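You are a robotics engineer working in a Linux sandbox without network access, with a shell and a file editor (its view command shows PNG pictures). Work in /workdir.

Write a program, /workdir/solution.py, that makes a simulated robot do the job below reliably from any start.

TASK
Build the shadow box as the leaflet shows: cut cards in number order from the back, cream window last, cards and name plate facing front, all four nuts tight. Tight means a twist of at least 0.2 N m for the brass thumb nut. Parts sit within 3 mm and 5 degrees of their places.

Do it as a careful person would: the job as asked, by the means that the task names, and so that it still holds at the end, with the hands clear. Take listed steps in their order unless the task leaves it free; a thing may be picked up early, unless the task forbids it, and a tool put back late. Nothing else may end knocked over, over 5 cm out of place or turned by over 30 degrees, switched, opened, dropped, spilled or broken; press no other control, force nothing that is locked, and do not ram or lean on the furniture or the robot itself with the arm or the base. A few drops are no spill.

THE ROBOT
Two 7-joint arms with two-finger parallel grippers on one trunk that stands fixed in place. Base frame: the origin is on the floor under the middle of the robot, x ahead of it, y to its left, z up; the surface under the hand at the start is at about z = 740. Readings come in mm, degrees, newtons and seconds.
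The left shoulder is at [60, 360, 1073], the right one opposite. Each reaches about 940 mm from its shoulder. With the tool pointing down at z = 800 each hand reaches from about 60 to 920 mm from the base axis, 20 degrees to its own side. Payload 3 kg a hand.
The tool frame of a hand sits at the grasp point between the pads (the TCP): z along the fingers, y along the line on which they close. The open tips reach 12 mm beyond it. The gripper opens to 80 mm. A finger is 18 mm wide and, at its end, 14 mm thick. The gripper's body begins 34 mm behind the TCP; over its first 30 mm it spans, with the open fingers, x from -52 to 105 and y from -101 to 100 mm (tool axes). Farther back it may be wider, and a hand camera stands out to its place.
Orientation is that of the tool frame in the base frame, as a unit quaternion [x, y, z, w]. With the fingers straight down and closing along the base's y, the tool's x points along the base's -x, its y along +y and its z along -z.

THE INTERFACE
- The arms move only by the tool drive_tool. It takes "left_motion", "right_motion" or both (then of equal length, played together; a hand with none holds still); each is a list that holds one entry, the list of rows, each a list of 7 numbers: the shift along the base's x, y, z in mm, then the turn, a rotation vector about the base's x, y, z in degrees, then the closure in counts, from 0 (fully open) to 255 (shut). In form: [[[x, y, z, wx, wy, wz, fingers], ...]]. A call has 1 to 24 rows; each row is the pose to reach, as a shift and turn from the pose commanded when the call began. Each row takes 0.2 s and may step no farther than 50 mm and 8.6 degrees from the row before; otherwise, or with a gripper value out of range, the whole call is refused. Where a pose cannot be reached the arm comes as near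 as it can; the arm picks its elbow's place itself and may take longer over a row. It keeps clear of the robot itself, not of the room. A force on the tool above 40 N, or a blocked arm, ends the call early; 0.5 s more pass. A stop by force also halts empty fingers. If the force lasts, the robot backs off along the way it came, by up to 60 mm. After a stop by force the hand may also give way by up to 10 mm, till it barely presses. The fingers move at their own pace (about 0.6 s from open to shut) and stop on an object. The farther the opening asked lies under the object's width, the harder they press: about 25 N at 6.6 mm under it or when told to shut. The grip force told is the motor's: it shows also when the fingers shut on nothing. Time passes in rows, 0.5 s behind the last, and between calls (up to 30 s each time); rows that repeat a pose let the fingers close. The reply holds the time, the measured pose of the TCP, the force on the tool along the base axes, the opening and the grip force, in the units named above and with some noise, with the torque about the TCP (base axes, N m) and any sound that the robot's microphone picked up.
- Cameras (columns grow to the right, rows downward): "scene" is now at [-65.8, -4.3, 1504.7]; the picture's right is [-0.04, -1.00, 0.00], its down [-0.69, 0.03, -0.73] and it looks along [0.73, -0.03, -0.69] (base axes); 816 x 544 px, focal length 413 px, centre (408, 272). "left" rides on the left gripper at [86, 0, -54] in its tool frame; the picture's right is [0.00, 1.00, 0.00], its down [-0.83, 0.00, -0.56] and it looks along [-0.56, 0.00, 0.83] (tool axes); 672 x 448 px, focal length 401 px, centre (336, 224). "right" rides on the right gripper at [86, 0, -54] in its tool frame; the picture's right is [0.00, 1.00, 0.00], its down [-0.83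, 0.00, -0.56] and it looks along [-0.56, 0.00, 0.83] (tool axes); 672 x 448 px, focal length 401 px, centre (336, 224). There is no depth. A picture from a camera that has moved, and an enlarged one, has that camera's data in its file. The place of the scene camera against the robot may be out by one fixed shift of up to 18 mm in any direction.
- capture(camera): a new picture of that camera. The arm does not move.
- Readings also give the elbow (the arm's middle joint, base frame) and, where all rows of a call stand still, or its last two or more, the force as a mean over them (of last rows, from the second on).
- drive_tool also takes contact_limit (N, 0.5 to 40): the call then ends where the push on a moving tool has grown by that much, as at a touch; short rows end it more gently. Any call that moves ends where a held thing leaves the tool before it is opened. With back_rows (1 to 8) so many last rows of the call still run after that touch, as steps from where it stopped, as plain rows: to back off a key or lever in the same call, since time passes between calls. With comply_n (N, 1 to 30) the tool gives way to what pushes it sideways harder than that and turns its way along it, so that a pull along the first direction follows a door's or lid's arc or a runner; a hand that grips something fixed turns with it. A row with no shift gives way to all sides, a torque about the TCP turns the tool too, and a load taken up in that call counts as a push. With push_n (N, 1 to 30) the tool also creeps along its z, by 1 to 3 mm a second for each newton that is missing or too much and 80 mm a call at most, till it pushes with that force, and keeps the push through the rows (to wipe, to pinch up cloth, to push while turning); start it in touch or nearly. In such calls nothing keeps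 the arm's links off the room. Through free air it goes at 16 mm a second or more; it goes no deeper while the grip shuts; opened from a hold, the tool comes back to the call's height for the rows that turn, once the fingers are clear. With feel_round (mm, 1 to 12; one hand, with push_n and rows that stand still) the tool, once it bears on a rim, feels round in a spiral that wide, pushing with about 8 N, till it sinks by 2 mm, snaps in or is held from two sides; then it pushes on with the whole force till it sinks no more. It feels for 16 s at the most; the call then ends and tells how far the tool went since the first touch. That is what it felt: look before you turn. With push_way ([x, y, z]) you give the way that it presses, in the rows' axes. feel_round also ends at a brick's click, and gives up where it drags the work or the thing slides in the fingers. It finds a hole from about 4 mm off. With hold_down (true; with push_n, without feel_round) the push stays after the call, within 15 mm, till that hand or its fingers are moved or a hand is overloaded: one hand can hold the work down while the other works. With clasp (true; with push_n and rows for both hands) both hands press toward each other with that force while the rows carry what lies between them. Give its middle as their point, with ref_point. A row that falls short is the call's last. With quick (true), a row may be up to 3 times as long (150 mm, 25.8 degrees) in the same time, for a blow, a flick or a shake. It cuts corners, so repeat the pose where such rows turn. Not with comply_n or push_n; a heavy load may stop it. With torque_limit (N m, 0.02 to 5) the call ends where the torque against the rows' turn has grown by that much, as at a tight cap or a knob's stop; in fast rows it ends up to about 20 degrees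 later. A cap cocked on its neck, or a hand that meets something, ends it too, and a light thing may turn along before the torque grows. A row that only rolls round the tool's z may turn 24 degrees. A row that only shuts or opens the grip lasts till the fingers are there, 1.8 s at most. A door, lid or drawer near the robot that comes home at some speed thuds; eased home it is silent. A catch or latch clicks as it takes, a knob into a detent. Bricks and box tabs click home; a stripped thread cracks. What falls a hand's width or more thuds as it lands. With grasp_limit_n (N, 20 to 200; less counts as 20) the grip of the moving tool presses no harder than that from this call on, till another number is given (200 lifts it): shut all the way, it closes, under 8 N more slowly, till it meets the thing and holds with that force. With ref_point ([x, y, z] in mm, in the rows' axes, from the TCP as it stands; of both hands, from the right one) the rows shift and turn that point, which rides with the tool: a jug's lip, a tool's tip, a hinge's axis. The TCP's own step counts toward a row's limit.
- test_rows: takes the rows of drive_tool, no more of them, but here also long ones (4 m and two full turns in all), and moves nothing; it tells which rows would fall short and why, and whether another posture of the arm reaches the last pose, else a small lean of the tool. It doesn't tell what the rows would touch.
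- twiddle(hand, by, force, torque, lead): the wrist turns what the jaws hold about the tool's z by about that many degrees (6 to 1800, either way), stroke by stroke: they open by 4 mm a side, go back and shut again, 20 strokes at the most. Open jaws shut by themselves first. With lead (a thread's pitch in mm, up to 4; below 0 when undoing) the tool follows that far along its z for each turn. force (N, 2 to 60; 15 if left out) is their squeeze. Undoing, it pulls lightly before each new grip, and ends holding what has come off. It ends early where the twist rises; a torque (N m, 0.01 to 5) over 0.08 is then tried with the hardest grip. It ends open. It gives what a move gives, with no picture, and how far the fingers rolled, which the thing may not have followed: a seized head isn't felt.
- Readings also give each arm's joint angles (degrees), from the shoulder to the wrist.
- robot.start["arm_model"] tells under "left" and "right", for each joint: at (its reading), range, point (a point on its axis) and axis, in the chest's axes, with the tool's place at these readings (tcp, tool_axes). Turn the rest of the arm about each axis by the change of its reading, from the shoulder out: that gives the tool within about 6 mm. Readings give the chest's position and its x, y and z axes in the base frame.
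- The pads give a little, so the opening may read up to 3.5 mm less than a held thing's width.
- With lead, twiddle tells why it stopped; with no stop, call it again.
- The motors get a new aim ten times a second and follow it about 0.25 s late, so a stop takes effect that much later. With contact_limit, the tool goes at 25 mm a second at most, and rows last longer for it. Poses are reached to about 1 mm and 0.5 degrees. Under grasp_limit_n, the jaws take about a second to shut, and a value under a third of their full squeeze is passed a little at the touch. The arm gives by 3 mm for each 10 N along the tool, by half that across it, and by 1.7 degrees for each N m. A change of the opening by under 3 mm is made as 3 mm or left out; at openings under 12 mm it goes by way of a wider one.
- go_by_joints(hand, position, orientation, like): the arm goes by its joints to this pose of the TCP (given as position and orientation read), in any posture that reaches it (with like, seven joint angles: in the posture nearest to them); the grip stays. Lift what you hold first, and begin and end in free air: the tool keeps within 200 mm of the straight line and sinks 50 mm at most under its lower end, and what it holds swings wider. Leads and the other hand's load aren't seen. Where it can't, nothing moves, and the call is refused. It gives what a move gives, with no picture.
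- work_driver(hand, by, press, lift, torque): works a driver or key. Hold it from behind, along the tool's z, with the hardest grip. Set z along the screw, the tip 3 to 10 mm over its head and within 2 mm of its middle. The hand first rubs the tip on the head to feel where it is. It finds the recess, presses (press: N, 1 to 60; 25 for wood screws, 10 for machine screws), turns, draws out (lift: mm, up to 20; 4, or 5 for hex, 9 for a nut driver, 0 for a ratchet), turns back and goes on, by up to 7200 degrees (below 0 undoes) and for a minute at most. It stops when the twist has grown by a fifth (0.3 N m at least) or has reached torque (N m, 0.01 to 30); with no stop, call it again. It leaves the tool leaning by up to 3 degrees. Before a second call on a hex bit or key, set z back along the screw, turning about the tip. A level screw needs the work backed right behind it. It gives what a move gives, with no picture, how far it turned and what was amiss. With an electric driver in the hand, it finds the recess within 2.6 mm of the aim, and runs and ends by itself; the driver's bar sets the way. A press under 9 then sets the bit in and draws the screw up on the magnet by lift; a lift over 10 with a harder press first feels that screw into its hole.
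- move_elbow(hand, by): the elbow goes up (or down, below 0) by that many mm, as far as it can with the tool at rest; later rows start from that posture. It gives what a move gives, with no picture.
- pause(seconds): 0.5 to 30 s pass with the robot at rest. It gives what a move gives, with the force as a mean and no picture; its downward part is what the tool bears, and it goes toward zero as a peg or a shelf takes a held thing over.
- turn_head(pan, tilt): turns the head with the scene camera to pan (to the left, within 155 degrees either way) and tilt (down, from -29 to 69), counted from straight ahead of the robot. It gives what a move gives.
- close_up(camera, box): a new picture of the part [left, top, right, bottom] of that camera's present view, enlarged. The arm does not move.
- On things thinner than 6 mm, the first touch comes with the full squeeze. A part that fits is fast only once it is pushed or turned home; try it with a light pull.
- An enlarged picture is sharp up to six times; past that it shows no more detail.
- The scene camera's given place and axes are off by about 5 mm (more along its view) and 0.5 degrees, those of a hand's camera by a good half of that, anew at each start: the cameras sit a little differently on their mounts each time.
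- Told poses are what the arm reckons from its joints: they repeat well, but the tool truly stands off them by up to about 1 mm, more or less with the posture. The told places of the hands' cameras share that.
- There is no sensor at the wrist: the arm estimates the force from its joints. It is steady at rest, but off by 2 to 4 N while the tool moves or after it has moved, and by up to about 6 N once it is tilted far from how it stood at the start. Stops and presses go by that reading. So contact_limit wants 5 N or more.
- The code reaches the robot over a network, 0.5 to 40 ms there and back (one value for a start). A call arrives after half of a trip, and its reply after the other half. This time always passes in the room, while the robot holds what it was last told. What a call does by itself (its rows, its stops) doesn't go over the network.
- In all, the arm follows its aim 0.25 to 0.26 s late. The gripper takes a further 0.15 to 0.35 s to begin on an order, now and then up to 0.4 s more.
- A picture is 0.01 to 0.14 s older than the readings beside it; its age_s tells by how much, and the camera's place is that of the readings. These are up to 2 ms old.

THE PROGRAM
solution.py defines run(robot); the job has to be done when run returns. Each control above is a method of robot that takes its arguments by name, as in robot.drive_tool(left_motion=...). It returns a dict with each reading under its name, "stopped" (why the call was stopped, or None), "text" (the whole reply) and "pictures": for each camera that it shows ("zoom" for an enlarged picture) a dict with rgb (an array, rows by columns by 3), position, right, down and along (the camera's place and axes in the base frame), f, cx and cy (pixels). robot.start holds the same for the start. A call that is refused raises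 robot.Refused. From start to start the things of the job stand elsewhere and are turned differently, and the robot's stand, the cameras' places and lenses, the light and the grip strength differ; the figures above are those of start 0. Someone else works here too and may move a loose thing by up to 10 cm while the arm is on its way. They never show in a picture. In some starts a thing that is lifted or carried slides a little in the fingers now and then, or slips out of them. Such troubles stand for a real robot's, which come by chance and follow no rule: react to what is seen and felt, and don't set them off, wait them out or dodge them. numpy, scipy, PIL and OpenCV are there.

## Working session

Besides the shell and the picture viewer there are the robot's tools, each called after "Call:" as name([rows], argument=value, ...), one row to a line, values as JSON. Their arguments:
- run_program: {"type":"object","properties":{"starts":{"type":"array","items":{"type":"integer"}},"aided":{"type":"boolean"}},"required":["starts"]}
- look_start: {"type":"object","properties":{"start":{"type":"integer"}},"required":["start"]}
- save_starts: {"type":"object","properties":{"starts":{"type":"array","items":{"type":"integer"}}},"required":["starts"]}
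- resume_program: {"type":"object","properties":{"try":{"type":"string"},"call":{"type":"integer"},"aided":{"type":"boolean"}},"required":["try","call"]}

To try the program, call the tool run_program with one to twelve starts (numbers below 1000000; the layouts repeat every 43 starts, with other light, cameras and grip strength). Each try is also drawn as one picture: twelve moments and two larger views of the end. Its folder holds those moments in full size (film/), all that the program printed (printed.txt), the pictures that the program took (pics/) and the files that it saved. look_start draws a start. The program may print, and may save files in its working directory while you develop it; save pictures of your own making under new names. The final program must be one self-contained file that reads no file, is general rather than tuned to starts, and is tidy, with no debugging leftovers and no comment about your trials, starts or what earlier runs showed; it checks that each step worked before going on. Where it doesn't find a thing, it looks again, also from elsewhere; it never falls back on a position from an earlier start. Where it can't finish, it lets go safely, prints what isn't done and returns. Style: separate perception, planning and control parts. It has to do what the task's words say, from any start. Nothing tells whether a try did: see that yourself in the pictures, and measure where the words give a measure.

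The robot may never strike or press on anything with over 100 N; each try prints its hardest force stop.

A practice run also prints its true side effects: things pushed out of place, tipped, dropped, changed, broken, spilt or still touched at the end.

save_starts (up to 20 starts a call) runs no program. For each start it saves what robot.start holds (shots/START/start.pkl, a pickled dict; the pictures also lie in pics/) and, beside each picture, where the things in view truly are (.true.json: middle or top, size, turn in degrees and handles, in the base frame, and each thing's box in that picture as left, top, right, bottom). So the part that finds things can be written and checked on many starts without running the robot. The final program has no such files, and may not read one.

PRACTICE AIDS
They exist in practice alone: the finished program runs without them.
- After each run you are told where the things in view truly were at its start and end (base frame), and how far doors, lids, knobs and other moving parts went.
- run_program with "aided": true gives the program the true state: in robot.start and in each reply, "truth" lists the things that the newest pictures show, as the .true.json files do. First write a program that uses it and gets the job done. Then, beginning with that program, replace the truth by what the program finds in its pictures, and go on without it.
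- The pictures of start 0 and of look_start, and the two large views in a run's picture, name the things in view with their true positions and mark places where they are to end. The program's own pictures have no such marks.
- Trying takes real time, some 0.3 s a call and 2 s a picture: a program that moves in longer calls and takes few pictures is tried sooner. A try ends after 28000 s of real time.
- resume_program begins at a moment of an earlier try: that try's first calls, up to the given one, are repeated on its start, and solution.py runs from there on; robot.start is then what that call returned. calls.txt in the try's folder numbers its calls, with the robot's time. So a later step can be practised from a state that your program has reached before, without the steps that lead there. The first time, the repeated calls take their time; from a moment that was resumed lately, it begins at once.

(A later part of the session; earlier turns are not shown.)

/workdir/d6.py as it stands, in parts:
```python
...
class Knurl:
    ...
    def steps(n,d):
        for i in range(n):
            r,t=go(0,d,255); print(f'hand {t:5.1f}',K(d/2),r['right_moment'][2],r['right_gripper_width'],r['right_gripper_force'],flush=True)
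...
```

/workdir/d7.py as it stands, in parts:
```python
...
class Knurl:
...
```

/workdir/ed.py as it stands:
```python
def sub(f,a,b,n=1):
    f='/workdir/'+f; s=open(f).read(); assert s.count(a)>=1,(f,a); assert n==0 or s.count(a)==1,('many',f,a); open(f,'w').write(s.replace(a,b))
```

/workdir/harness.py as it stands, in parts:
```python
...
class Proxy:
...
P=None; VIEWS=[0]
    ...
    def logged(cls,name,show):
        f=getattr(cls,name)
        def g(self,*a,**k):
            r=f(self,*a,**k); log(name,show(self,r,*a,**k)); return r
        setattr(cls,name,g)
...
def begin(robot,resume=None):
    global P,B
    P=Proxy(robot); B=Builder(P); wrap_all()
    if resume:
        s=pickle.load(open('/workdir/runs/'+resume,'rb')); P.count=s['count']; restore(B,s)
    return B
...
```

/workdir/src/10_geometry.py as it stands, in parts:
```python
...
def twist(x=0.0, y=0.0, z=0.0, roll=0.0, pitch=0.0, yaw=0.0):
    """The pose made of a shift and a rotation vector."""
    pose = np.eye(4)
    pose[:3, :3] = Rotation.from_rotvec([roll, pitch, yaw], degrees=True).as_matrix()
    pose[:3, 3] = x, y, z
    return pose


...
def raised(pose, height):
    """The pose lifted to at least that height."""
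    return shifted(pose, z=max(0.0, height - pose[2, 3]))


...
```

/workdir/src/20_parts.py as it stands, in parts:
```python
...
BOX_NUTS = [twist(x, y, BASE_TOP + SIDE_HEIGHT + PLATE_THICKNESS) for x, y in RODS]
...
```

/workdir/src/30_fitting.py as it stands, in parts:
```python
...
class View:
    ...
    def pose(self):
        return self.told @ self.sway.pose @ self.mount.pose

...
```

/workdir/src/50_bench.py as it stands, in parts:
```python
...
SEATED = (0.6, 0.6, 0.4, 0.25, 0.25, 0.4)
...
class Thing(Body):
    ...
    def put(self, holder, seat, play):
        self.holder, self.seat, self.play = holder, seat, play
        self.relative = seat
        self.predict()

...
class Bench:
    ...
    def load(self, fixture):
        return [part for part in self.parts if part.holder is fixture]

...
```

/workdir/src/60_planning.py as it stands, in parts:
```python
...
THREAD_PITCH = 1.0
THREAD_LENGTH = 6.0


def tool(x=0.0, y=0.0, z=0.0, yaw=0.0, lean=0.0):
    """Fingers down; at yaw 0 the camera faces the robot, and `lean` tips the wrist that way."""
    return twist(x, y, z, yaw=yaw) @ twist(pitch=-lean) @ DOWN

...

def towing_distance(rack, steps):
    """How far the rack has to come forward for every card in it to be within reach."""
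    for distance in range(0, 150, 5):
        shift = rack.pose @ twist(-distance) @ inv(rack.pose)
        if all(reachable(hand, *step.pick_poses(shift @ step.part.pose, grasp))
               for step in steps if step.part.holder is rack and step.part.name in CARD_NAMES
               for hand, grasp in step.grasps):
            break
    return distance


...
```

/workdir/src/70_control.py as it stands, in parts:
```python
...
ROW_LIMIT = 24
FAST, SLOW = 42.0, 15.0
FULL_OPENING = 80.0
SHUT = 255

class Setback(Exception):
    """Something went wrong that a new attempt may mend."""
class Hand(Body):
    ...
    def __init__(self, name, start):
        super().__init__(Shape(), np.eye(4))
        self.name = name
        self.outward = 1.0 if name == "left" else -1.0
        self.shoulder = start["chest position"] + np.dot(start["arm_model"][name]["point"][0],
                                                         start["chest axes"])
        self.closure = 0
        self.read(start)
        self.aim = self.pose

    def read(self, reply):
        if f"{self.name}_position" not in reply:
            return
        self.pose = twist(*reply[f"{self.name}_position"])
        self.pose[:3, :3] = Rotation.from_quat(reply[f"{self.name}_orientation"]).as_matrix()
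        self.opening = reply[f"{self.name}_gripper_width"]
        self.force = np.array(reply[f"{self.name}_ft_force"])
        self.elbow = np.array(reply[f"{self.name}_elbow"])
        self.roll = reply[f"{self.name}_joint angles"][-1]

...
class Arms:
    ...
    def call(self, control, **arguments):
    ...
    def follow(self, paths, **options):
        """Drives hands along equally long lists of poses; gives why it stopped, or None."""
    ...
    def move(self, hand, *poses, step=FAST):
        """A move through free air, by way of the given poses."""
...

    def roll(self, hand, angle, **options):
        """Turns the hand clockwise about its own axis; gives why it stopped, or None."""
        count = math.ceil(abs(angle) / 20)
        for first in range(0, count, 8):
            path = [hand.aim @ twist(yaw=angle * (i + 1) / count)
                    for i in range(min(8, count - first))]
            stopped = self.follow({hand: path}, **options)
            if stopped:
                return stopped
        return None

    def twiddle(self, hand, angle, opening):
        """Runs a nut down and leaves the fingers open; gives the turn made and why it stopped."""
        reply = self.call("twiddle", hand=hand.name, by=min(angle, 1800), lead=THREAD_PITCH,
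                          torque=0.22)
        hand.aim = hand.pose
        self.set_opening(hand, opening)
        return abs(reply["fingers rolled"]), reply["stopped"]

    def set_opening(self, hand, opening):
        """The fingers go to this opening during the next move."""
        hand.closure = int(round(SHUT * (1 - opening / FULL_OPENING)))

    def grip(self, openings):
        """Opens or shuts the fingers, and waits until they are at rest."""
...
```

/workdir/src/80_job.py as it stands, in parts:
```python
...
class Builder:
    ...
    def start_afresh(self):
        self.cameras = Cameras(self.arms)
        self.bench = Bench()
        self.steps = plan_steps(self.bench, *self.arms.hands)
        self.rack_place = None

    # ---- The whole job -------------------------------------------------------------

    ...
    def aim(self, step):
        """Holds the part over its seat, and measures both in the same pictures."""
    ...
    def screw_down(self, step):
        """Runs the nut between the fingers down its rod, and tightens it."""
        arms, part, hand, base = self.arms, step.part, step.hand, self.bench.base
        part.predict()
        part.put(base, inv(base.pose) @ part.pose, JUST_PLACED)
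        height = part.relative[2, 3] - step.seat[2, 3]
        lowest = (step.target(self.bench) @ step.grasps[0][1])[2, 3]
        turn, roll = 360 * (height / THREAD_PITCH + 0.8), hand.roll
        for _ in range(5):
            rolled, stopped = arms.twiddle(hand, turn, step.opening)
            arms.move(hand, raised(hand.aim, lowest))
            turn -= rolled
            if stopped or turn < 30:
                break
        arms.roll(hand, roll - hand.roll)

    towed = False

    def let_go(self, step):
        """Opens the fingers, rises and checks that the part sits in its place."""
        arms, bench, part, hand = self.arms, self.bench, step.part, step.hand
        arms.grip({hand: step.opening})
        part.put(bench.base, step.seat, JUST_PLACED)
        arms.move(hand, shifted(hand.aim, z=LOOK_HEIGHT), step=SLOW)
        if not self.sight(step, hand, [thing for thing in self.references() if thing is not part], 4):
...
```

```bash
cd /workdir && cat harness.py full.py dev.py ed.py d7.py; ls runs | tail -20; nproc
```

```text
# ---- development harness ----
import pickle, time, os, sys, json, traceback
np.set_printoptions(suppress=True, linewidth=200, precision=2)
class Proxy:
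    def __init__(s, robot, count=0):
        s.r=robot; s.start=robot.start; s.Refused=robot.Refused; s.count=count; s.last=robot.start; s.verbose=False
    def __getattr__(s, name):
        def call(**k):
            r=getattr(s.r,name)(**k); s.count+=1
            if 'left_position' in r: s.last=r
            if r.get('stopped'): log('STOPPED',name,r['stopped'][:110],r.get('left_position'),r.get('right_position'))
            extra=[l for l in r['text'].split('\n') if not any(w in l for w in ('_position','orientation','_ft_','moment','gripper','chest','head pan','mean force','joint','elbow','time:'))]
            if name not in('capture','close_up') and (extra and (s.verbose or any(w in r['text'].lower() for w in ('sound','thud','reach','click','crack')) or name!='drive_tool')): log(name,extra)
            return r
        return call
P=None; VIEWS=[0]
def log(*a): print(f"[{P.count} t={P.last['time']:.0f}]" if P else '',*a,flush=True)
def draw(view,bodies,scene=(),k=1.0):
    im=cv2.resize(view.image.astype(np.uint8)[:,:,::-1].copy(),None,fx=k,fy=k,interpolation=cv2.INTER_CUBIC)
    for b in bodies:
        o=Outline(view,b,list(bodies)+list(scene)).search(1.0)
        for p,m in zip(o.pixels,o.matched()):
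            cv2.circle(im,tuple((((p+.5)*k-.5)*16).astype(int)),14,(0,255,0) if m else (0,0,255),-1,cv2.LINE_AA,4)
    return im
def wrap_all():
    os.makedirs('v',exist_ok=True); os.makedirs('o',exist_ok=True)
    _v=Cameras._view
    def view(self,picture,camera):
        v=_v(self,picture,camera); v.tag=f'{P.count:04d}_{camera}'
        pickle.dump(dict(picture={k:(x if k!='rgb' else cv2.imencode('.png',x)[1]) for k,x in picture.items()},camera=camera,blocks=v.blocks,state=state(B)),open(f'v/{v.tag}.pkl','wb'))
        return v
    Cameras._view=view
    _t=Bench.track
    def track(self,fixture,views,*a):
        before=fixture.pose; t=time.time(); r=_t(self,fixture,views,*a)
        log('track',fixture.name,a,[v.tag for v in views],round(r,2),untwist(fixture.pose)[[0,1,5]],'moved',untwist(inv(before)@fixture.pose)[[0,1,5]],f'{time.time()-t:.1f}s')
        if r<0.7:
            b,o=self.assembly(fixture)
            for v in views: cv2.imwrite(f'o/{v.tag}_t.jpg',draw(v,[b],o))
        return r
    Bench.track=track
    _m=Bench.measure
    def measure(self,things,views,*a,**k):
        self.predict(); before=[t.pose for t in things]; r=_m(self,things,views,*a,**k)
        log('measure',[v.tag for v in views],'sway',*[untwist(v.sway.pose)[:3] for v in views[:2]])
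        for t,b,x in zip(things,before,r): print('      ',t.name,round(x,2),untwist(inv(b)@t.pose))
        for v in views: cv2.imwrite(f'o/{v.tag}_m.jpg',draw(v,things,self.things))
        return r
    Bench.measure=measure
    _c=Bench.calibrate
    def calibrate(self,a,b,c):
        t=time.time(); r=_c(self,a,b,c); print('      pads',[round(support([v],x),2) for v,x in c],'sways',*[untwist(v.sway.pose)[:3] for v in b]); log('calibrate',r,f'{time.time()-t:.1f}s')
        for c,m in B.cameras.mounts.items(): print('      ',c,untwist(m.pose))
        for f in self.fixtures: print('      ',f.name,untwist(f.pose))
        print('      ',[c.name.split()[0] for c in sorted(self.cards,key=lambda c:c.seat[0,3])])
        return r
    Bench.calibrate=calibrate
    def logged(cls,name,show):
        f=getattr(cls,name)
        def g(self,*a,**k):
            r=f(self,*a,**k); log(name,show(self,r,*a,**k)); return r
        setattr(cls,name,g)
    logged(Arms,'feel',lambda s,r,h,p,f:f'limit {f} left {r:.1f} force {h.force} at {h.pose[:3,3]}')
    logged(Bench,'search_seat',lambda s,r,n,*a:f'{n.name} {r:.2f} {untwist(n.relative)}')
    logged(Arms,'feel_round',lambda s,r,h:f'force {h.force} at {h.pose[:3,3]}')
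    logged(Arms,'twiddle',lambda s,r,h,*a:f'{a} {r} force {h.force} at {h.pose[:3,3]} roll {h.roll}')
    logged(Bench,'search_nut',lambda s,r,n,*a:f'{n.name} {r:.2f} {untwist(n.relative)}')
    _g=Arms.grip
    def grip(self,o):
        _g(self,o)
        if min(o.values())==0: log('grip',[(h.opening,P.last[h.name+'_gripper_force']) for h in o])
    Arms.grip=grip
    _p=Builder.persist
    def persist(self,action,*a):
        name=action.__name__+''.join(f'{self.steps.index(x)}' for x in a); log('=====',name,*[x.part.name for x in a])
        _p(self,action,*a); mark(name)
    Builder.persist=persist
    _b=Builder.back_off
    def back_off(self):
        log('SETBACK',sys.exc_info()[1]); 
        if B.cameras.wide is not None: B.cameras._capture('scene')
        _b(self)
    Builder.back_off=back_off
Step.__eq__=object.__eq__
def state(b):
    return dict(stores={t.name:t.store[1] for t in b.bench.things},lost={t.name:t.lost for t in b.bench.things},shand=[s.hand.name for s in b.steps],
        things={t.name:(getattr(t.holder,'name','table'),t.seat,t.play,t.relative) for t in b.bench.things},mounts={c:m.pose for c,m in b.cameras.mounts.items()},
        hands={h.name:(h.aim,h.closure,h.pose,h.opening) for h in b.arms.hands},count=P.count,on_hand={h.name:p for h,p in b.cameras.on_hand.items()},
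        wide=None if b.cameras.wide is None else (b.cameras.wide.told,b.cameras.wide.focal,b.cameras.wide.centre),
        extra={k:v for k,v in vars(b).items() if k not in('arms','cameras','bench','steps') and isinstance(v,(int,float,bool,np.ndarray,type(None)))})
def restore(b,s):
    names={t.name:t for t in b.bench.things}; names.update({h.name:h for h in b.arms.hands}); names['table']=TABLE
    for h in b.arms.hands: h.aim,h.closure,h.pose,h.opening=s['hands'][h.name]
    for t in b.bench.things: h,seat,play,*rel=s['things'][t.name]; t.put(names[h],seat,play); t.relative=(rel+[seat])[0]; t.predict()
    for c,m in b.cameras.mounts.items(): m.pose=s['mounts'][c]
    b.cameras.on_hand.update({names[h]:p for h,p in s.get('on_hand',{}).items()})
    if s['wide']:
        w=View(dict(rgb=np.zeros((544,816,3)),f=1,cx=0,cy=0,right=[1,0,0],down=[0,1,0],along=[0,0,1],position=[0,0,0]),b.cameras.mounts['scene'],None,[])
        w.told,w.focal,w.centre=s['wide']; b.cameras.wide=w
    vars(b).update(s['extra'])
    for f in b.bench.fixtures: f.play=ON_TABLE
    if 'stores' in s:
        for t in b.bench.things: t.store=t.store[0],s['stores'][t.name],t.store[2]; t.lost=s['lost'][t.name]
        for st,h in zip(b.steps,s['shand']): st.hand=names[h]
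def mark(name):
    pickle.dump(state(B),open(f'mark_{name}.pkl','wb')); log('MARK',name)
def begin(robot,resume=None):
    global P,B
    P=Proxy(robot); B=Builder(P); wrap_all()
    if resume:
        s=pickle.load(open('/workdir/runs/'+resume,'rb')); P.count=s['count']; restore(B,s)
    return B
def truth(*words):
    r=P.capture(camera='scene')
    for t in r.get('truth',[]):
        if any(w in t['name'] for w in words): print('   truth',t['name'],t['centre'],t['yaw'],t['tilt'],t.get('foot_top_z'))
def run(robot):
    b=begin(robot)
    try: b.build()
    except Setback as s: log('GAVE UP',s); P.capture(camera='scene')
    except Exception: traceback.print_exc(file=sys.stdout)
import sys,json,glob,pickle,os,time
def source(upto=99):
    return ''.join(open(f).read() for f in sorted(glob.glob('/workdir/src/[0-9]*.py')) if int(os.path.basename(f)[:2])<=upto)
def truth(s):
    T={}
    for c in ['scene','left','right']:
        for t in json.load(open(f'/workdir/shots/{s}/pics/000_{c}.true.json'))['things']: T[(t['name'],tuple(t['centre']))]=t
    return list(T.values())
def sub(f,a,b,n=1):
    f='/workdir/'+f; s=open(f).read(); assert s.count(a)>=1,(f,a); assert n==0 or s.count(a)==1,('many',f,a); open(f,'w').write(s.replace(a,b))
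def knurl(b,h,nut):
    r=P.r.close_up(camera=h.name,box=[256,310,424,422]); pic=r['pictures']['zoom']
    v=View(pic,b.cameras.mounts[h.name],(0.4,0.4,0.4,0.04,0.04,0.04),[])
    body=Body(nut.shape,twist(*nut.pose[:3,3])); snap([v],body,(3,3,2,0,0,0),0.5)
    s,=fit([v],[body.expect(body.pose,(1,1,1,0.01,0.01,0.01))],reaches=(1.0,0.6,0.3,0.2))
    eye=apply(inv(body.pose),v.pose[:3,3]); a0=math.degrees(math.atan2(eye[1],eye[0]))
    ang=a0+np.arange(-40,40,0.2); pts=np.array([np.c_[12.85*np.cos(np.radians(ang)),12.85*np.sin(np.radians(ang)),np.full(len(ang),z)] for z in np.arange(5,10.1,0.25)])
    prof=v.sample(v.project(apply(body.pose,pts))).mean(0)
    g=norm(gaussian_filter1d(prof,2,axis=0,order=1),axis=1); g=np.sqrt(g)
    z=((g-g.mean())*np.hanning(len(g))*np.exp(1j*np.radians(ang*72))).sum()
    return math.degrees(np.angle(z))/72, abs(z)/g.sum(), s, pic
class Knurl:
    def __init__(s,b,h,nut): s.a=(b,h,nut); s.total=0; s.last=knurl(*s.a)[0]
    def __call__(s,mid):
        p,q,sh,pic=knurl(*s.a); d=(s.last-p-mid+2.5)%5-2.5+mid; s.total+=d; s.last=p
        return f'nut {d:5.2f} total {s.total:6.2f} q {q:.2f} {sh:.2f}'
def run(robot):
    b=begin(robot,'030_start4/mark_install14.pkl'); a=b.arms; h=a.right
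    R=robot; h.read(robot.start)
    def go(z=0,d=0,c=255,n=1,hold=0,**k):
        rows=[[0,0,z*(i+1)/n,0,0,-d*(i+1)/n,c] for i in range(n)]
        t0=go.t; r=R.drive_tool(right_motion=[rows+rows[-1:]*hold],**k); h.read(r); go.t=r['time']
        if r['stopped'] or 'crack' in r['text'] or 'sound' in r['text']: print('  !!',r['stopped'],[l for l in r['text'].split('\n') if 'sound' in l or 'crack' in l])
        return r
    go.t=0
    C=lambda w:int(255*(1-w/80))
    def to(j,w=39):
        go(0,0,C(w),2)
        while abs(j-h.roll)>3:
            d=np.clip(j-h.roll,-160,160); go(0,d,C(w),max(1,math.ceil(abs(d)/22)))
    nut=b.bench.nuts[0]; nut.put(b.bench.base,BOX_NUTS[0],SEATED)
    go(1.5,0,C(39)); to(-120); print(h.pose[:3,3],h.roll)
    K=Knurl(b,h,nut)
    def rep(tag,mid=1.5): print(f'{tag:22s} t={go.t:.0f} j7={h.roll:.0f}',K(mid),h.pose[:3,3],flush=True)
    def blows(step,pat,n):
        to(-185)
        rows=[[0,0,0,0,0,-step*(i+1),pat[i%len(pat)]] for i in range(n)]
        try: r=R.drive_tool(right_motion=[rows])
        except R.Refused as e: print('refused',e); return
        h.read(r); t0=go.t; go.t=r['time']; rep(f'{step} {pat} {go.t-t0:.1f}s {r["stopped"]}',2)
    S=255
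    for k in range(3):
        blows(12,[S,S,C(34),C(34)],24)
        blows(12,[S,C(34)],24)
        blows(23,[S,S,C(34),C(34)],12)
        blows(23,[S,C(40)],12)
        blows(6,[S,S,C(34)],24)
    to(0)
025_start26
026_start0
026_start1
026_start10
026_start11
026_start2
026_start3
026_start4
026_start5
026_start6
026_start7
026_start8
026_start9
027_start26
028_start26
029_start26
030_start18
030_start4
031_start4
032_start4
2
```

```bash
cd /workdir && cat runs/031_start4/printed.txt | cut -c1-220 | head -70; echo; cat runs/032_start4/printed.txt | cut -c1-220 | head -40; python3 -c "
import pickle;s=pickle.load(open('shots/0/start.pkl','rb'));print(s['arm_model']['right']['range'],s['arm_model']['left']['range']);print([k for k in s])"
```

```text
[549.6  -3.8 896.4] -119.1
shut                   t=843 j7=-119 nut -0.03 total  -0.03 q 0.17 0.98 [549.7  -3.8 896.4]
slow 6                 t=844 j7=-113 nut  0.08 total   0.05 q 0.16 1.00 [549.9  -3.9 896.4]
slow 6                 t=846 j7=-108 nut  0.06 total   0.11 q 0.15 0.98 [549.6  -3.7 896.4]
slow 6                 t=847 j7=-102 nut  0.01 total   0.12 q 0.15 1.00 [549.4  -3.6 896.4]
slow 6                 t=848 j7=-96 nut  0.13 total   0.25 q 0.15 0.98 [549.4  -3.5 896.4]
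slow 6                 t=849 j7=-91 nut  0.20 total   0.45 q 0.16 0.97 [549.1  -3.4 896.4]
slow 6                 t=851 j7=-85 nut  0.13 total   0.58 q 0.15 0.97 [549.3  -3.6 896.4]
fast slip 80           t=852 j7=-10 nut  0.09 total   0.67 q 0.21 0.97 [549.6  -3.8 896.4]
fast slip 80           t=854 j7=66 nut  0.12 total   0.79 q 0.23 1.00 [549.5  -3.3 896.3]
  back                 t=858 j7=-118 nut  0.05 total   0.85 q 0.19 0.94 [549.3  -4.  896.4]
impact 39              t=860 j7=18 nut  0.52 total   1.36 q 0.16 0.95 [550.   -3.8 895.6]
impact 39              t=866 j7=16 nut  0.37 total   1.73 q 0.16 0.96 [549.9  -4.3 895.7]
impact 39              t=872 j7=16 nut  0.49 total   2.22 q 0.19 0.96 [549.9  -4.4 895.8]
impact 39              t=878 j7=16 nut  0.23 total   2.45 q 0.17 0.96 [549.9  -4.4 895.6]
impact 39              t=883 j7=16 nut  0.24 total   2.69 q 0.17 0.99 [550.2  -5.1 895.8]
impact 39              t=889 j7=17 nut  1.25 total   3.93 q 0.21 1.00 [550.5  -4.6 895.7]
impact 60              t=896 j7=39 nut  0.80 total   4.73 q 0.17 0.97 [550.6  -4.9 896.5]
impact 60              t=902 j7=39 nut  0.21 total   4.94 q 0.17 1.00 [549.3  -4.6 896.5]
impact 60              t=909 j7=38 nut  0.55 total   5.50 q 0.19 0.98 [550.1  -4.7 896.7]
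impact 60              t=915 j7=39 nut  0.24 total   5.74 q 0.17 0.99 [549.9  -4.9 895.6]
refused 70 row 1 steps farther than a row can; nothing moved
refused 48 row 1 steps farther than a row can; nothing moved
quick 25.5             t=924 j7=-16 nut  0.06 total   5.79 q 0.20 0.98 [550.7  -4.8 896.4]
quick 25.5             t=930 j7=-16 nut  0.26 total   6.06 q 0.21 1.00 [551.   -4.5 896.4]
quick 25.5             t=935 j7=-16 nut  0.13 total   6.19 q 0.20 0.98 [550.8  -4.7 896.5]
quick 25.5             t=941 j7=-16 nut  0.68 total   6.87 q 0.19 0.97 [551.2  -4.2 896.4]

[549.   -4.4 896.2] -119.0
12 [255, 255, 146, 146] 5.3s None t=849 j7=86 nut  1.57 total   1.57 q 0.29 0.98 [549.7  -4.1 895.7]
12 [255, 146] 5.8s None t=861 j7=85 nut  1.43 total   3.00 q 0.26 0.99 [549.6  -4.1 895.6]
23 [255, 255, 146, 146] 3.4s None t=870 j7=75 nut  0.30 total   3.30 q 0.26 0.97 [549.7  -3.7 895.6]
23 [255, 127] 3.4s None t=879 j7=75 nut  0.61 total   3.90 q 0.25 0.95 [549.5  -3.8 896.1]
6 [255, 255, 146] 5.9s None t=891 j7=-49 nut  0.63 total   4.53 q 0.17 1.00 [549.7  -3.9 896. ]
12 [255, 255, 146, 146] 5.8s None t=900 j7=85 nut  0.71 total   5.24 q 0.27 0.99 [549.6  -3.6 895.7]
12 [255, 146] 5.9s None t=912 j7=86 nut  0.47 total   5.71 q 0.28 0.95 [549.5  -4.1 895.2]
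23 [255, 255, 146, 146] 3.5s None t=922 j7=74 nut  0.53 total   6.24 q 0.26 1.00 [549.8  -3.8 895.4]
23 [255, 127] 3.4s None t=931 j7=75 nut  0.78 total   7.02 q 0.28 0.94 [549.9  -3.4 895.7]
6 [255, 255, 146] 5.8s None t=942 j7=-50 nut  0.37 total   7.39 q 0.18 1.00 [549.8  -3.5 895.5]
12 [255, 255, 146, 146] 5.8s None t=952 j7=86 nut  0.23 total   7.62 q 0.27 0.99 [549.3  -3.4 895.5]
12 [255, 146] 5.8s None t=964 j7=85 nut  0.84 total   8.46 q 0.28 0.98 [549.9  -3.8 895.6]
23 [255, 255, 146, 146] 3.0s None t=973 j7=75 nut  0.49 total   8.95 q 0.26 1.00 [549.6  -4.4 895.9]
23 [255, 127] 3.4s None t=982 j7=75 nut  0.92 total   9.87 q 0.26 0.96 [549.6  -3.6 896. ]
6 [255, 255, 146] 3.3s stopped in row 14 (right hand): the held thing left the tool; the commanded pose is now the measured one t=991 j7=-107 nut  0.49 total  10.36 q 0.17 1.00 [549.7  -3.6 895.4]
[[-164.0, 164.0], [-99.0, 99.0], [-164.0, 164.0], [6.0, 174.0], [-164.0, 164.0], [-33.0, 179.0], [-209.0, 119.0]] [[-164.0, 164.0], [-99.0, 99.0], [-164.0, 164.0], [6.0, 174.0], [-164.0, 164.0], [-33.0, 179.0], [-209.0, 119.0]]
['stopped', 'text', 'time', 'left_position', 'left_orientation', 'left_ft_force', 'left_moment', 'left_gripper_width', 'left_gripper_force', 'left_joint angles', 'left_elbow', 'right_position', 'right_orientation', 'right_ft_force', 'right_moment', 'right_gripper_width', 'right_gripper_force', 'right_joint angles', 'right_elbow', 'chest position', 'chest axes', 'head pan, tilt', 'pictures', 'arm_model']
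```

```bash
cd /workdir && grep -n -E "twiddle|SETBACK|=====|grip" runs/030_start4/printed.txt | cut -c1-260 | tail -60
```

```text
327:[318 t=451] ===== install10 pink card 9
332:[326 t=461] grip [(1.4, 20.3)]
347:[339 t=479] ===== install11 green card 10
352:[347 t=489] grip [(1.4, 19.8)]
367:[360 t=507] ===== install12 cream window
372:[368 t=517] grip [(1.4, 20.4)]
387:[381 t=535] ===== install13 name plate
392:[390 t=549] grip [(69.1, 20.2)]
407:[403 t=564] ===== install14 top plate
412:[411 t=574] grip [(22.0, 20.3)]
427:[424 t=588] SETBACK the top plate is not home
432:[435 t=597] grip [(22.0, 19.6)]
447:[448 t=608] SETBACK the top plate is not home
452:[459 t=618] grip [(22.0, 20.0)]
467:[472 t=629] SETBACK the top plate is not home
472:[483 t=638] grip [(22.0, 20.2)]
489:[497 t=657] ===== install15 nut 1
494:[505 t=668] grip [(24.8, 19.9)]
503:[514 t=739] twiddle ['fingers rolled: 1050.0', 'strokes: 7']
504:[514 t=739] twiddle (1800, 38) False force [-0.3  1.5  0.1] at [549.9  -4.4 895.9] roll 96.9
505:[515 t=777] twiddle ['fingers rolled: 480.0', 'strokes: 4']
506:[515 t=777] twiddle (480, 38) False force [ 1.2 -0.1 -1.3] at [549.   -3.6 895.6] roll 32.5
507:[516 t=806] twiddle ['fingers rolled: 360.0', 'strokes: 4']
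508:[516 t=806] twiddle (360, 38) False force [-0.7 -0.1  0.5] at [549.6  -3.5 894.7] roll 32.2
509:[517 t=836] twiddle ['fingers rolled: 360.0', 'strokes: 4']
510:[517 t=836] twiddle (360, 38) False force [-0.2  0.1 -1. ] at [549.6  -3.7 894.4] roll 34.9
518:[523 t=841] ===== install16 nut 2
523:[531 t=850] grip [(25.2, 20.3)]
533:[541 t=921] twiddle ['fingers rolled: 1070.0', 'strokes: 7']
534:[541 t=921] twiddle (1800, 38) False force [-1.4 -0.4 -0.6] at [ 549.6 -177.8  897.9] roll 100.2
535:[542 t=958] twiddle ['fingers rolled: 480.0', 'strokes: 4']
536:[542 t=958] twiddle (480, 38) False force [-0.5 -0.6 -0.2] at [ 550.1 -177.9  896.6] roll 42.6
537:[543 t=986] twiddle ['fingers rolled: 360.0', 'strokes: 3']
538:[543 t=986] twiddle (360, 38) False force [ 0.3 -0.5 -1.3] at [ 550.  -177.7  895.9] roll 44.0
539:[544 t=1021] STOPPED twiddle the twist at the wrist rose to the torque asked for
540:[544 t=1021] twiddle ['fingers rolled: 278.0', 'strokes: 4', 'stopped: the twist at the wrist rose to the torque asked for']
541:[544 t=1021] twiddle (360, 38) True force [-0.9 -1.  -0.4] at [ 549.9 -177.6  894.2] roll -81.0
548:[550 t=1026] ===== install17 nut 3
553:[558 t=1034] grip [(25.2, 20.1)]
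563:[568 t=1106] twiddle ['fingers rolled: 1040.0', 'strokes: 7']
564:[568 t=1106] twiddle (1800, 38) False force [-1.2  0.7 -0.1] at [426.2  -4.5 897.3] roll 97.2
565:[569 t=1144] twiddle ['fingers rolled: 480.0', 'strokes: 4']
566:[569 t=1144] twiddle (480, 38) False force [-0.7 -0.7  0.7] at [425.7  -4.  895.7] roll 39.0
567:[570 t=1171] twiddle ['fingers rolled: 360.0', 'strokes: 3']
568:[570 t=1171] twiddle (360, 38) False force [-0.8 -0.6 -0.2] at [425.7  -4.2 894.9] roll 38.7
569:[571 t=1207] STOPPED twiddle the twist at the wrist rose to the torque asked for
570:[571 t=1207] twiddle ['fingers rolled: 305.0', 'strokes: 4', 'stopped: the twist at the wrist rose to the torque asked for']
571:[571 t=1207] twiddle (360, 38) True force [-1.6 -1.  -0.2] at [424.8  -4.5 894. ] roll -58.4
578:[577 t=1211] ===== install18 nut 4
583:[585 t=1220] grip [(25.2, 19.8)]
592:[594 t=1292] twiddle ['fingers rolled: 1070.0', 'strokes: 7']
593:[594 t=1292] twiddle (1800, 38) False force [-0.9 -1.1 -0.9] at [ 425.4 -179.   896.8] roll 103.0
594:[595 t=1329] twiddle ['fingers rolled: 480.0', 'strokes: 4']
595:[595 t=1329] twiddle (480, 38) False force [-2.1  1.3  0. ] at [ 425.1 -178.8  895.5] roll 44.6
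596:[596 t=1356] twiddle ['fingers rolled: 360.0', 'strokes: 3']
597:[596 t=1356] twiddle (360, 38) False force [-1.6 -1.  -1. ] at [ 424.6 -178.8  894.3] roll 45.3
598:[597 t=1394] twiddle ['fingers rolled: 360.0', 'strokes: 5']
599:[597 t=1394] twiddle (360, 38) False force [-0.6  0.9  0.1] at [ 425.6 -178.7  893.8] roll 5.0
607:[603 t=1398] ===== return_rack
610:[604 t=1398] ===== inspect
```

```bash
cd /workdir && for r in 027_start26 028_start26 029_start26; do echo == $r; cut -c1-200 runs/$r/printed.txt | head -60; done
```

```text
== 027_start26
grip 200 [ 573.7 -280.7  895.7] [2.4, 1.1, -0.7] [0.03, 0.44, -0.01] 24.8 33.2 None
   push [ 573.7 -280.7  895.7] [1.9, 0.9, 1.5] [-0.25, 0.36, -0.19] 24.8 33.1 None
   push [ 573.7 -280.7  895.7] [0.3, 0.3, 6.4] [-0.05, 0.45, -0.17] 24.8 32.8 None
   push [ 573.7 -280.7  895.7] [-0.8, 0.2, 8.9] [-0.08, 0.46, -0.1] 24.8 32.7 None
   push [ 573.7 -280.7  895.7] [-2.9, 0.0, 13.6] [-0.12, 0.44, -0.13] 24.8 32.9 None
   push [ 573.8 -280.7  895.5] [-3.3, -0.1, 15.3] [-0.1, 0.45, -0.13] 24.8 33.0 None
   push [ 574.6 -280.7  894.2] [-2.5, -0.5, 15.1] [-0.06, 0.36, -0.24] 24.8 32.8 None
   push [ 575.  -280.6  892.2] [-3.5, -1.7, 15.2] [0.12, 0.23, -0.16] 24.8 32.8 None
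back [ 573.8 -281.   895.6] [1.3, 0.0, -1.4] [-0.11, 0.26, -0.13] 38.9 0.0 None
grip 20 [ 573.8 -280.6  896.1] [0.3, -0.2, -0.3] [0.08, 0.08, -0.06] 25.0 19.9 None
   push [ 573.8 -280.6  896.1] [-0.6, -0.7, 1.9] [-0.02, 0.06, -0.15] 25.0 19.9 None
   push [ 573.8 -280.6  896.1] [-2.0, -0.8, 6.4] [0.06, 0.09, -0.15] 25.0 19.5 None
   push [ 573.9 -280.6  895.9] [-2.9, -0.8, 8.5] [0.04, 0.08, -0.15] 25.0 19.7 None
   push [ 574.3 -280.6  894.1] [-3.3, -0.7, 9.2] [-0.05, 0.07, -0.14] 25.2 19.9 None
   push [ 574.7 -280.6  892.8] [-1.6, 0.2, 9.7] [-0.25, 0.25, -0.1] 25.0 19.6 None
   push [ 574.8 -280.6  892.4] [0.4, 2.4, 9.9] [-0.18, 0.23, -0.04] 25.0 19.6 None
   push [ 574.9 -280.7  891. ] [0.2, 1.6, 11.2] [-0.09, 0.26, -0.09] 25.0 19.3 None
back [ 573.7 -281.3  896.1] [0.4, 0.4, -0.4] [-0.07, 0.08, -0.06] 39.1 0.1 None
over [ 574.  -280.6  907.5] [0.7, -0.3, -1.3] [0.16, 0.18, -0.17] 16.9 0.0 None
touch [ 574.2 -280.7  903.2] [1.6, 1.0, -0.4] [-0.2, 0.31, 0.02] 16.9 0.0 stopped in row 4 (right hand): the force on the tool changed by as much as was asked; the commanded pose now lies on the row's
press [ 574.6 -280.6  902.9] [-7.8, -1.5, 28.6] [-0.08, 0.26, 0.02] 16.9 0.0 None
roll 0.30 15.8 [ 576.2 -280.5  903. ] [-3.5, -0.3, 26.7] [-0.15, 0.31, 0.02] 16.9 0.1 None
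roll 0.25 15.7 [ 576.6 -281.4  902.9] [-0.1, -1.7, 24.6] [-0.24, 0.31, 0.1] 17.5 1.1 None
roll 0.20 15.8 [ 576.6 -281.6  903. ] [0.6, -1.2, 25.4] [-0.23, 0.18, 0.05] 17.6 2.0 None
roll 0.15 1.6 [ 576.6 -280.9  902.9] [2.7, 1.0, 1.2] [-0.22, 0.16, -0.07] 16.9 0.1 stopped in row 2 (right hand): the torque grew by the amount asked; the commanded pose is now the measured one
roll 0.20 16.2 [ 576.2 -281.6  903.1] [0.8, -0.2, 1.6] [-0.07, 0.24, -0.09] 16.9 0.0 None
roll 0.15 16.0 [ 576.4 -281.3  902.9] [2.0, 0.9, 0.8] [-0.2, 0.35, -0.13] 16.9 0.0 None
roll 0.10 3.8 [ 576.4 -281.8  903. ] [1.2, 0.1, 0.7] [-0.09, 0.22, -0.04] 16.9 0.1 stopped in row 3 (right hand): the torque grew by the amount asked; the commanded pose is now the measured one
== 028_start26
grip 30 [ 573.6 -280.7  895.7] 4.1 [2.1, 1.8, -0.3] [-0.23, 0.28, -0.2] 24.8 32.6 None
grip 45 [ 573.6 -280.7  895.7] 4.1 [2.4, 1.2, -0.1] [0.08, 0.39, -0.09] 24.8 33.1 None
grip 70 [ 573.6 -280.7  895.7] 4.0 [2.1, 1.5, -0.1] [-0.26, 0.3, -0.16] 24.8 32.6 None
grip 120 [ 573.6 -280.7  895.7] 4.0 [2.7, 0.9, -0.3] [-0.14, 0.3, -0.26] 24.8 33.0 None
grip 199 [ 573.6 -280.7  895.7] 3.9 [2.3, 0.9, -0.3] [0.12, 0.37, -0.11] 24.8 33.1 None
grip 200 [ 573.6 -280.7  895.7] 3.9 [2.5, 0.9, -0.2] [0.01, 0.33, -0.2] 24.8 33.1 None
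asked 25 [ 573.5 -280.7  895.7] 3.9 [2.3, 1.2, -0.2] [-0.09, 0.34, -0.11] 25.4 2.6 None
asked 24 [ 573.5 -280.7  895.7] 3.8 [2.3, 1.3, -0.2] [-0.19, 0.32, -0.17] 25.0 18.3 None
asked 22 [ 573.5 -280.7  895.7] 4.4 [1.6, 1.7, -0.5] [-0.18, 0.14, -0.07] 25.0 19.2 None
asked 20 [ 573.5 -280.7  895.6] 4.2 [2.1, 1.3, -0.7] [-0.25, 0.11, -0.23] 24.8 26.2 None
asked 18 [ 573.5 -280.8  895.6] 4.2 [1.5, 1.8, 0.0] [-0.05, 0.18, -0.04] 24.8 32.8 None
asked 14 [ 573.5 -280.8  895.6] 4.2 [1.4, 1.9, 0.0] [-0.06, 0.19, -0.03] 24.8 33.1 None
asked 8 [ 573.5 -280.8  895.6] 4.1 [1.5, 1.6, -0.1] [-0.03, 0.2, -0.04] 24.8 32.8 None
asked 2 [ 573.5 -280.8  895.6] 4.1 [2.0, 1.6, -0.7] [-0.33, 0.12, -0.21] 24.8 33.2 None
pic 0 [ 573.5 -280.8  895.6] 4.1 [1.7, 1.7, -0.6] [-0.18, 0.15, -0.11] 38.9 0.0 None
tw [ 574.  -280.7  895.4] -25.7 [0.9, 0.6, -0.1] [-0.07, 0.17, -0.16] 38.9 0.0 None
.1]
right_elbow: [205.1, -362.0, 1365.9]
chest position: [0.1, 0.1, 1073.0]
chest axes: [[1.0, 0.0, 0.0], [0.0, 1.0, 0.0], [0.0, 0.0, 1.0]]
head pan, tilt: [-7.9, 42.9]
fingers rolled: 30.0
strokes: 1
pic 1 [ 574.1 -280.9  895.5] 3.9 [-0.1, 1.6, -1.2] [-0.2, 0.14, -0.05] 38.9 0.0 None
impact [ 574.2 -281.1  895.3] -66.0 [1.9, 0.1, -1.3] [-0.13, -0.02, 0.06] 24.8 32.9 None
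impact [ 574.  -280.7  895.6] -66.2 [1.0, 1.6, -1.3] [0.02, 0.08, -0.1] 24.8 33.2 None
pic 2 [ 573.9 -281.1  895.8] 3.9 [1.1, 0.3, -0.1] [-0.09, 0.23, -0.19] 38.9 0.0 None
impact [ 574.3 -281.3  895.4] -66.2 [0.7, 0.5, -0.8] [-0.16, 0.2, 0.06] 24.8 33.5 None
impact [ 574.  -280.8  895.4] -66.2 [2.2, 0.8, -1.6] [0.17, -0.09, -0.01] 24.5 33.3 None
pic 3 [ 573.9 -280.7  895.5] 3.6 [0.8, 0.7, -1.0] [0.0, 0.15, -0.14] 39.4 0.1 None
impact [ 574.1 -281.1  895.6] -66.2 [1.7, 0.8, -1.4] [0.11, -0.01, -0.05] 24.7 33.0 None
impact [ 574.3 -281.1  895.6] -66.3 [1.6, 1.0, -1.3] [-0.22, 0.03, 0.08] 24.7 33.4 None
pic 4 [ 574.4 -280.7  895.9] 3.6 [0.9, 1.1, -1.9] [-0.11, 0.09, -0.02] 39.6 0.0 None
== 029_start26
hand  -2.4 nut -2.34 total  -2.34 q 0.25 0.99 -0.07 24.8 33.8
hand  -3.1 nut -3.05 total  -5.39 q 0.24 1.00 -0.32 24.8 33.1
hand  -3.2 nut -3.20 total  -8.59 q 0.24 0.99 -0.27 24.8 33.2
hand  -2.8 nut -2.89 total -11.48 q 0.22 0.99 -0.22 24.8 33.2
hand  -3.0 nut -2.99 total -14.47 q 0.22 1.00 -0.32 24.8 32.9
hand  -3.1 nut -3.07 total -17.55 q 0.21 1.00 -0.05 24.8 32.4
hand  -3.3 nut -3.20 total -20.75 q 0.19 0.99 -0.06 24.8 33.5
hand  -2.9 nut -2.96 total -23.71 q 0.20 1.00 0.06 24.8 32.8
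hand  -3.1 nut -3.23 total -26.94 q 0.18 0.97 -0.03 24.8 33.0
hand  -2.8 nut -2.73 total -29.67 q 0.17 0.99 -0.09 24.8 32.8
hand  -3.1 nut -3.09 total -32.76 q 0.17 0.99 -0.13 24.8 33.1
hand  -3.2 nut -3.13 total -35.89 q 0.17 1.00 0.05 24.8 33.4
hand  -2.8 nut -2.86 total -38.75 q 0.19 0.97 -0.08 24.8 33.2
hand  -3.1 nut -3.02 total -41.77 q 0.17 0.99 -0.09 24.8 33.2
hand  -3.0 nut -3.21 total -44.98 q 0.15 0.99 -0.03 24.8 32.9
hand  -3.0 nut -2.94 total -47.92 q 0.16 1.00 0.02 24.8 32.3
G20 nut  0.02 total -47.90 q 0.15 0.99
hand   2.9 nut  2.77 total -45.13 q 0.16 1.00 -0.13 25.0 19.3
hand   3.0 nut  3.03 total -42.10 q 0.18 1.00 -0.14 25.0 19.3
hand   3.2 nut  3.09 total -39.02 q 0.15 1.00 -0.17 25.0 19.2
hand   2.8 nut  2.90 total -36.12 q 0.18 1.00 -0.22 25.0 19.1
hand   3.2 nut  3.18 total -32.94 q 0.18 1.00 -0.09 25.0 19.8
hand   3.0 nut  3.02 total -29.91 q 0.18 1.00 -0.17 25.0 18.7
hand   2.8 nut  2.72 total -27.19 q 0.18 1.00 -0.08 25.0 19.5
hand   2.9 nut  2.85 total -24.34 q 0.18 1.00 -0.04 25.0 19.2
hand   3.1 nut  2.46 total -21.88 q 0.16 1.00 0.08 25.0 19.7
hand   3.0 nut  2.20 total -19.67 q 0.20 0.99 -0.15 25.0 19.4
hand   2.8 nut  1.95 total -17.72 q 0.19 1.00 -0.11 25.0 19.5
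hand   3.0 nut  1.85 total -15.87 q 0.22 1.00 0.07 25.0 18.8
hand   3.1 nut  2.63 total -13.24 q 0.23 1.00 0.08 24.8 18.7
hand   3.0 nut  2.44 total -10.80 q 0.23 1.00 0.0 24.8 19.2
hand   2.9 nut  2.27 total  -8.53 q 0.26 0.99 -0.13 24.8 18.9
hand   3.1 nut  1.95 total  -6.58 q 0.25 1.00 0.13 24.8 18.7
hand   2.9 nut -0.04 total  -6.62 q 0.25 1.00 -0.01 24.8 19.1
hand   3.2 nut  0.14 total  -6.48 q 0.24 1.00 0.05 25.0 19.0
hand   3.0 nut  0.05 total  -6.43 q 0.27 1.00 0.11 25.0 18.9
hand   3.0 nut -0.02 total  -6.45 q 0.26 0.99 -0.05 24.8 18.5
hand   3.0 nut  0.12 total  -6.33 q 0.25 1.00 -0.03 25.0 19.6
hand   3.1 nut  0.01 total  -6.33 q 0.25 1.00 0.03 25.0 19.6
hand   2.8 nut  0.22 total  -6.11 q 0.24 1.00 0.03 25.0 19.2
hand   2.8 nut  0.07 total  -6.04 q 0.24 0.97 -0.01 25.2 19.8
hand   3.1 nut  0.05 total  -5.99 q 0.23 0.99 -0.05 25.4 20.9
hand   3.3 nut  0.03 total  -5.96 q 0.23 1.00 -0.06 25.4 20.6
G33 nut -0.03 total  -5.99 q 0.23 1.00
hand   2.9 nut  0.07 total  -5.92 q 0.21 1.00 0.04 25.0 33.3
hand   2.9 nut  0.07 total  -5.84 q 0.22 0.99 0.01 24.8 33.2
hand   3.0 nut  0.04 total  -5.80 q 0.22 1.00 0.02 24.8 32.5
hand   3.2 nut  0.13 total  -5.67 q 0.21 1.00 0.14 24.8 33.3
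hand   3.0 nut  1.45 total  -4.22 q 0.21 1.00 0.23 24.7 32.8
hand   2.8 nut  2.20 total  -2.02 q 0.20 1.00 0.19 24.7 32.7
hand   2.8 nut  1.95 total  -0.07 q 0.20 1.00 0.3 24.7 33.0
hand   3.2 nut  1.79 total   1.71 q 0.21 1.00 0.11 24.5 33.0
hand   3.2 nut  0.11 total   1.83 q 0.21 1.00 0.12 24.7 32.8
hand   3.1 nut  0.09 total   1.92 q 0.21 1.00 0.16 24.8 33.1
hand   2.8 nut  0.08 total   2.00 q 0.21 0.99 0.07 24.5 32.5
hand   2.9 nut  0.02 total   2.03 q 0.21 1.00 -0.04 24.7 33.2
hand   3.0 nut  0.18 total   2.21 q 0.22 1.00 0.09 24.8 33.1
hand   2.6 nut  0.12 total   2.32 q 0.22 1.00 0.04 24.8 33.0
hand   3.3 nut  0.21 total   2.53 q 0.23 1.00 0.27 24.8 33.2
hand   2.7 nut  0.57 total   3.10 q 0.23 1.00 0.21 24.8 33.5
```

```bash
cd /workdir && cat > p1.py <<'EOF'
from ed import sub
sub('src/70_control.py','''        self.force = np.array(reply[f"{self.name}_ft_force"])
''','''        self.squeeze = reply[f"{self.name}_gripper_force"]
        self.force = np.array(reply[f"{self.name}_ft_force"])
        self.moment = np.array(reply[f"{self.name}_moment"])
''')
sub('src/70_control.py','''        self.closure = 0
        self.read(start)
''','''        self.roll_range = start["arm_model"][name]["range"][-1]
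        self.closure = 0
        self.read(start)
''')
sub('src/70_control.py','''    def roll(self, hand, angle, **options):
        """Turns the hand clockwise about its own axis; gives why it stopped, or None."""
        count = math.ceil(abs(angle) / 20)
        for first in range(0, count, 8):
            path = [hand.aim @ twist(yaw=angle * (i + 1) / count)
                    for i in range(min(8, count - first))]
            stopped = self.follow({hand: path}, **options)
            if stopped:
                return stopped
        return None
''','''    def roll(self, hand, angle, closures=None):
        """Turns the hand clockwise about its own axis, with the closures in turn, row by row."""
        count = max(1, math.ceil(abs(angle) / ROLL_STEP))
        closures = itertools.cycle(closures or [hand.closure])
        rows = [[0, 0, 0, *map(float, hand.aim[:3, 2] * angle * (i + 1) / count), next(closures)]
                for i in range(count)]
        stopped = self.call("drive_tool", **{f"{hand.name}_motion": [rows]})["stopped"]
        hand.aim = hand.pose if stopped else hand.aim @ twist(yaw=angle)

    def mean_twist(self, hand):
        twists = []
        for _ in range(8):
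            self.call("pause", seconds=0.5)
            twists.append(hand.moment[2])
        return np.mean(twists)

    def try_nut(self, hand, opening):
        """Turns on a nut with the hardest grip; gives the twist that it bears, and the grip."""
        self.grip({hand: 0})
        self.roll(hand, 20)
        squeeze, loaded = hand.squeeze, self.mean_twist(hand)
        self.grip({hand: opening})
        return loaded - self.mean_twist(hand), squeeze

    def cinch(self, hand, opening):
        """A long stroke in which the turning fingers keep shutting on a nut.

        At each touch they press harder than in a steady grip, and so turn it a little further.
        """
        self.roll(hand, hand.roll_range[0] + 25 - hand.roll)
        self.set_opening(hand, opening)
        self.roll(hand, 12 * ROLL_STEP, [SHUT, hand.closure])
        self.grip({hand: opening})
''')
sub('src/70_control.py','''FAST, SLOW = 42.0, 15.0
''','''FAST, SLOW = 42.0, 15.0
ROLL_STEP = 23.0
''')
sub('src/60_planning.py','''def towing_distance(''','''def cinch_strokes(squeeze):
    """How many cinching strokes lift a nut from what a grip of that force gives to tight."""
    return max(1, math.ceil((AIMED_TWIST - TWIST_PER_SQUEEZE * squeeze) / TWIST_PER_STROKE))


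def towing_distance(''')
sub('src/60_planning.py','''THREAD_LENGTH = 6.0
''','''THREAD_LENGTH = 6.0

# Twists on a nut, in N m.
SEATED_TWIST, AIMED_TWIST = 0.07, 0.26
TWIST_PER_SQUEEZE, TWIST_PER_STROKE = 0.0082, 0.008
''')
sub('src/80_job.py','''        turn, roll = 360 * (height / THREAD_PITCH + 0.8), hand.roll
        for _ in range(5):
            rolled, stopped = arms.twiddle(hand, turn, step.opening)
            arms.move(hand, raised(hand.aim, lowest))
            turn -= rolled
            if stopped or turn < 30:
                break
        arms.roll(hand, roll - hand.roll)

    towed = False
''','''        turn, roll = 360 * (height / THREAD_PITCH + 0.8), hand.roll
        borne = 0.0
        for _ in range(7):
            rolled, stopped = arms.twiddle(hand, max(turn, 180), step.opening)
            arms.move(hand, raised(hand.aim, lowest))
            turn -= rolled
            if turn < (500 if stopped else 30):
                arms.roll(hand, roll - hand.roll)
                borne, squeeze = arms.try_nut(hand, step.opening)
                if borne > SEATED_TWIST:
                    for _ in range(cinch_strokes(squeeze)):
                        arms.cinch(hand, step.opening)
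                    break
        arms.roll(hand, roll - hand.roll)
        if borne <= SEATED_TWIST:
            raise Setback(f"{part.name} does not get tight")
''')
sub('src/80_job.py','''        self.rack_place = None
''','''        self.rack_place = None
        self.towed = False
''')
sub('harness.py','''    logged(Bench,'search_nut',''','''    logged(Arms,'try_nut',lambda s,r,h,*a:f'{r[0]:.3f} {r[1]} at {h.pose[:3,3]} roll {h.roll}')
    logged(Arms,'cinch',lambda s,r,h,*a:f'at {h.pose[:3,3]} roll {h.roll}')
    logged(Bench,'search_nut',''')
EOF
python3 p1.py && python3 - <<'EOF'
s=open('/workdir/d7.py').read()
k=s[:s.index('def run(robot):')]
open('/workdir/knurl_dev.py','w').write(k)
open('/workdir/d8.py','w').write(k+'''
def run(robot):
    b=begin(robot,'030_start4/mark_install14.pkl'); a=b.arms; h=a.right
    h.read(robot.start); h.aim=h.pose; a.set_opening(h,38); st=b.steps[15]; st.hand=h
    nut=st.part
    a.roll(h,-100-h.roll)
    for i in range(3): a.try_nut(h,38)
    for s in (0.5,0.5,0.5,0.5,3,3,3,3): r=P.r.pause(seconds=s); print(s,r['right_moment'])
    print(r['text'])
    nut.put(h,inv(st.grasps[0][1]),st.play)
    c=Arms.cinch; K=[]
    def cinch(self,hand,o):
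        if not K: nut.put(b.bench.base,BOX_NUTS[0],SEATED); K.append(Knurl(b,h,nut))
        c(self,hand,o); print('   ',K[0](1.5))
    Arms.cinch=cinch
    b.screw_down(st)
    for i in range(3): a.try_nut(h,38)
    b.let_go(st)
''')
EOF
python3 build.py d8.py
```

```text
(no output)
```

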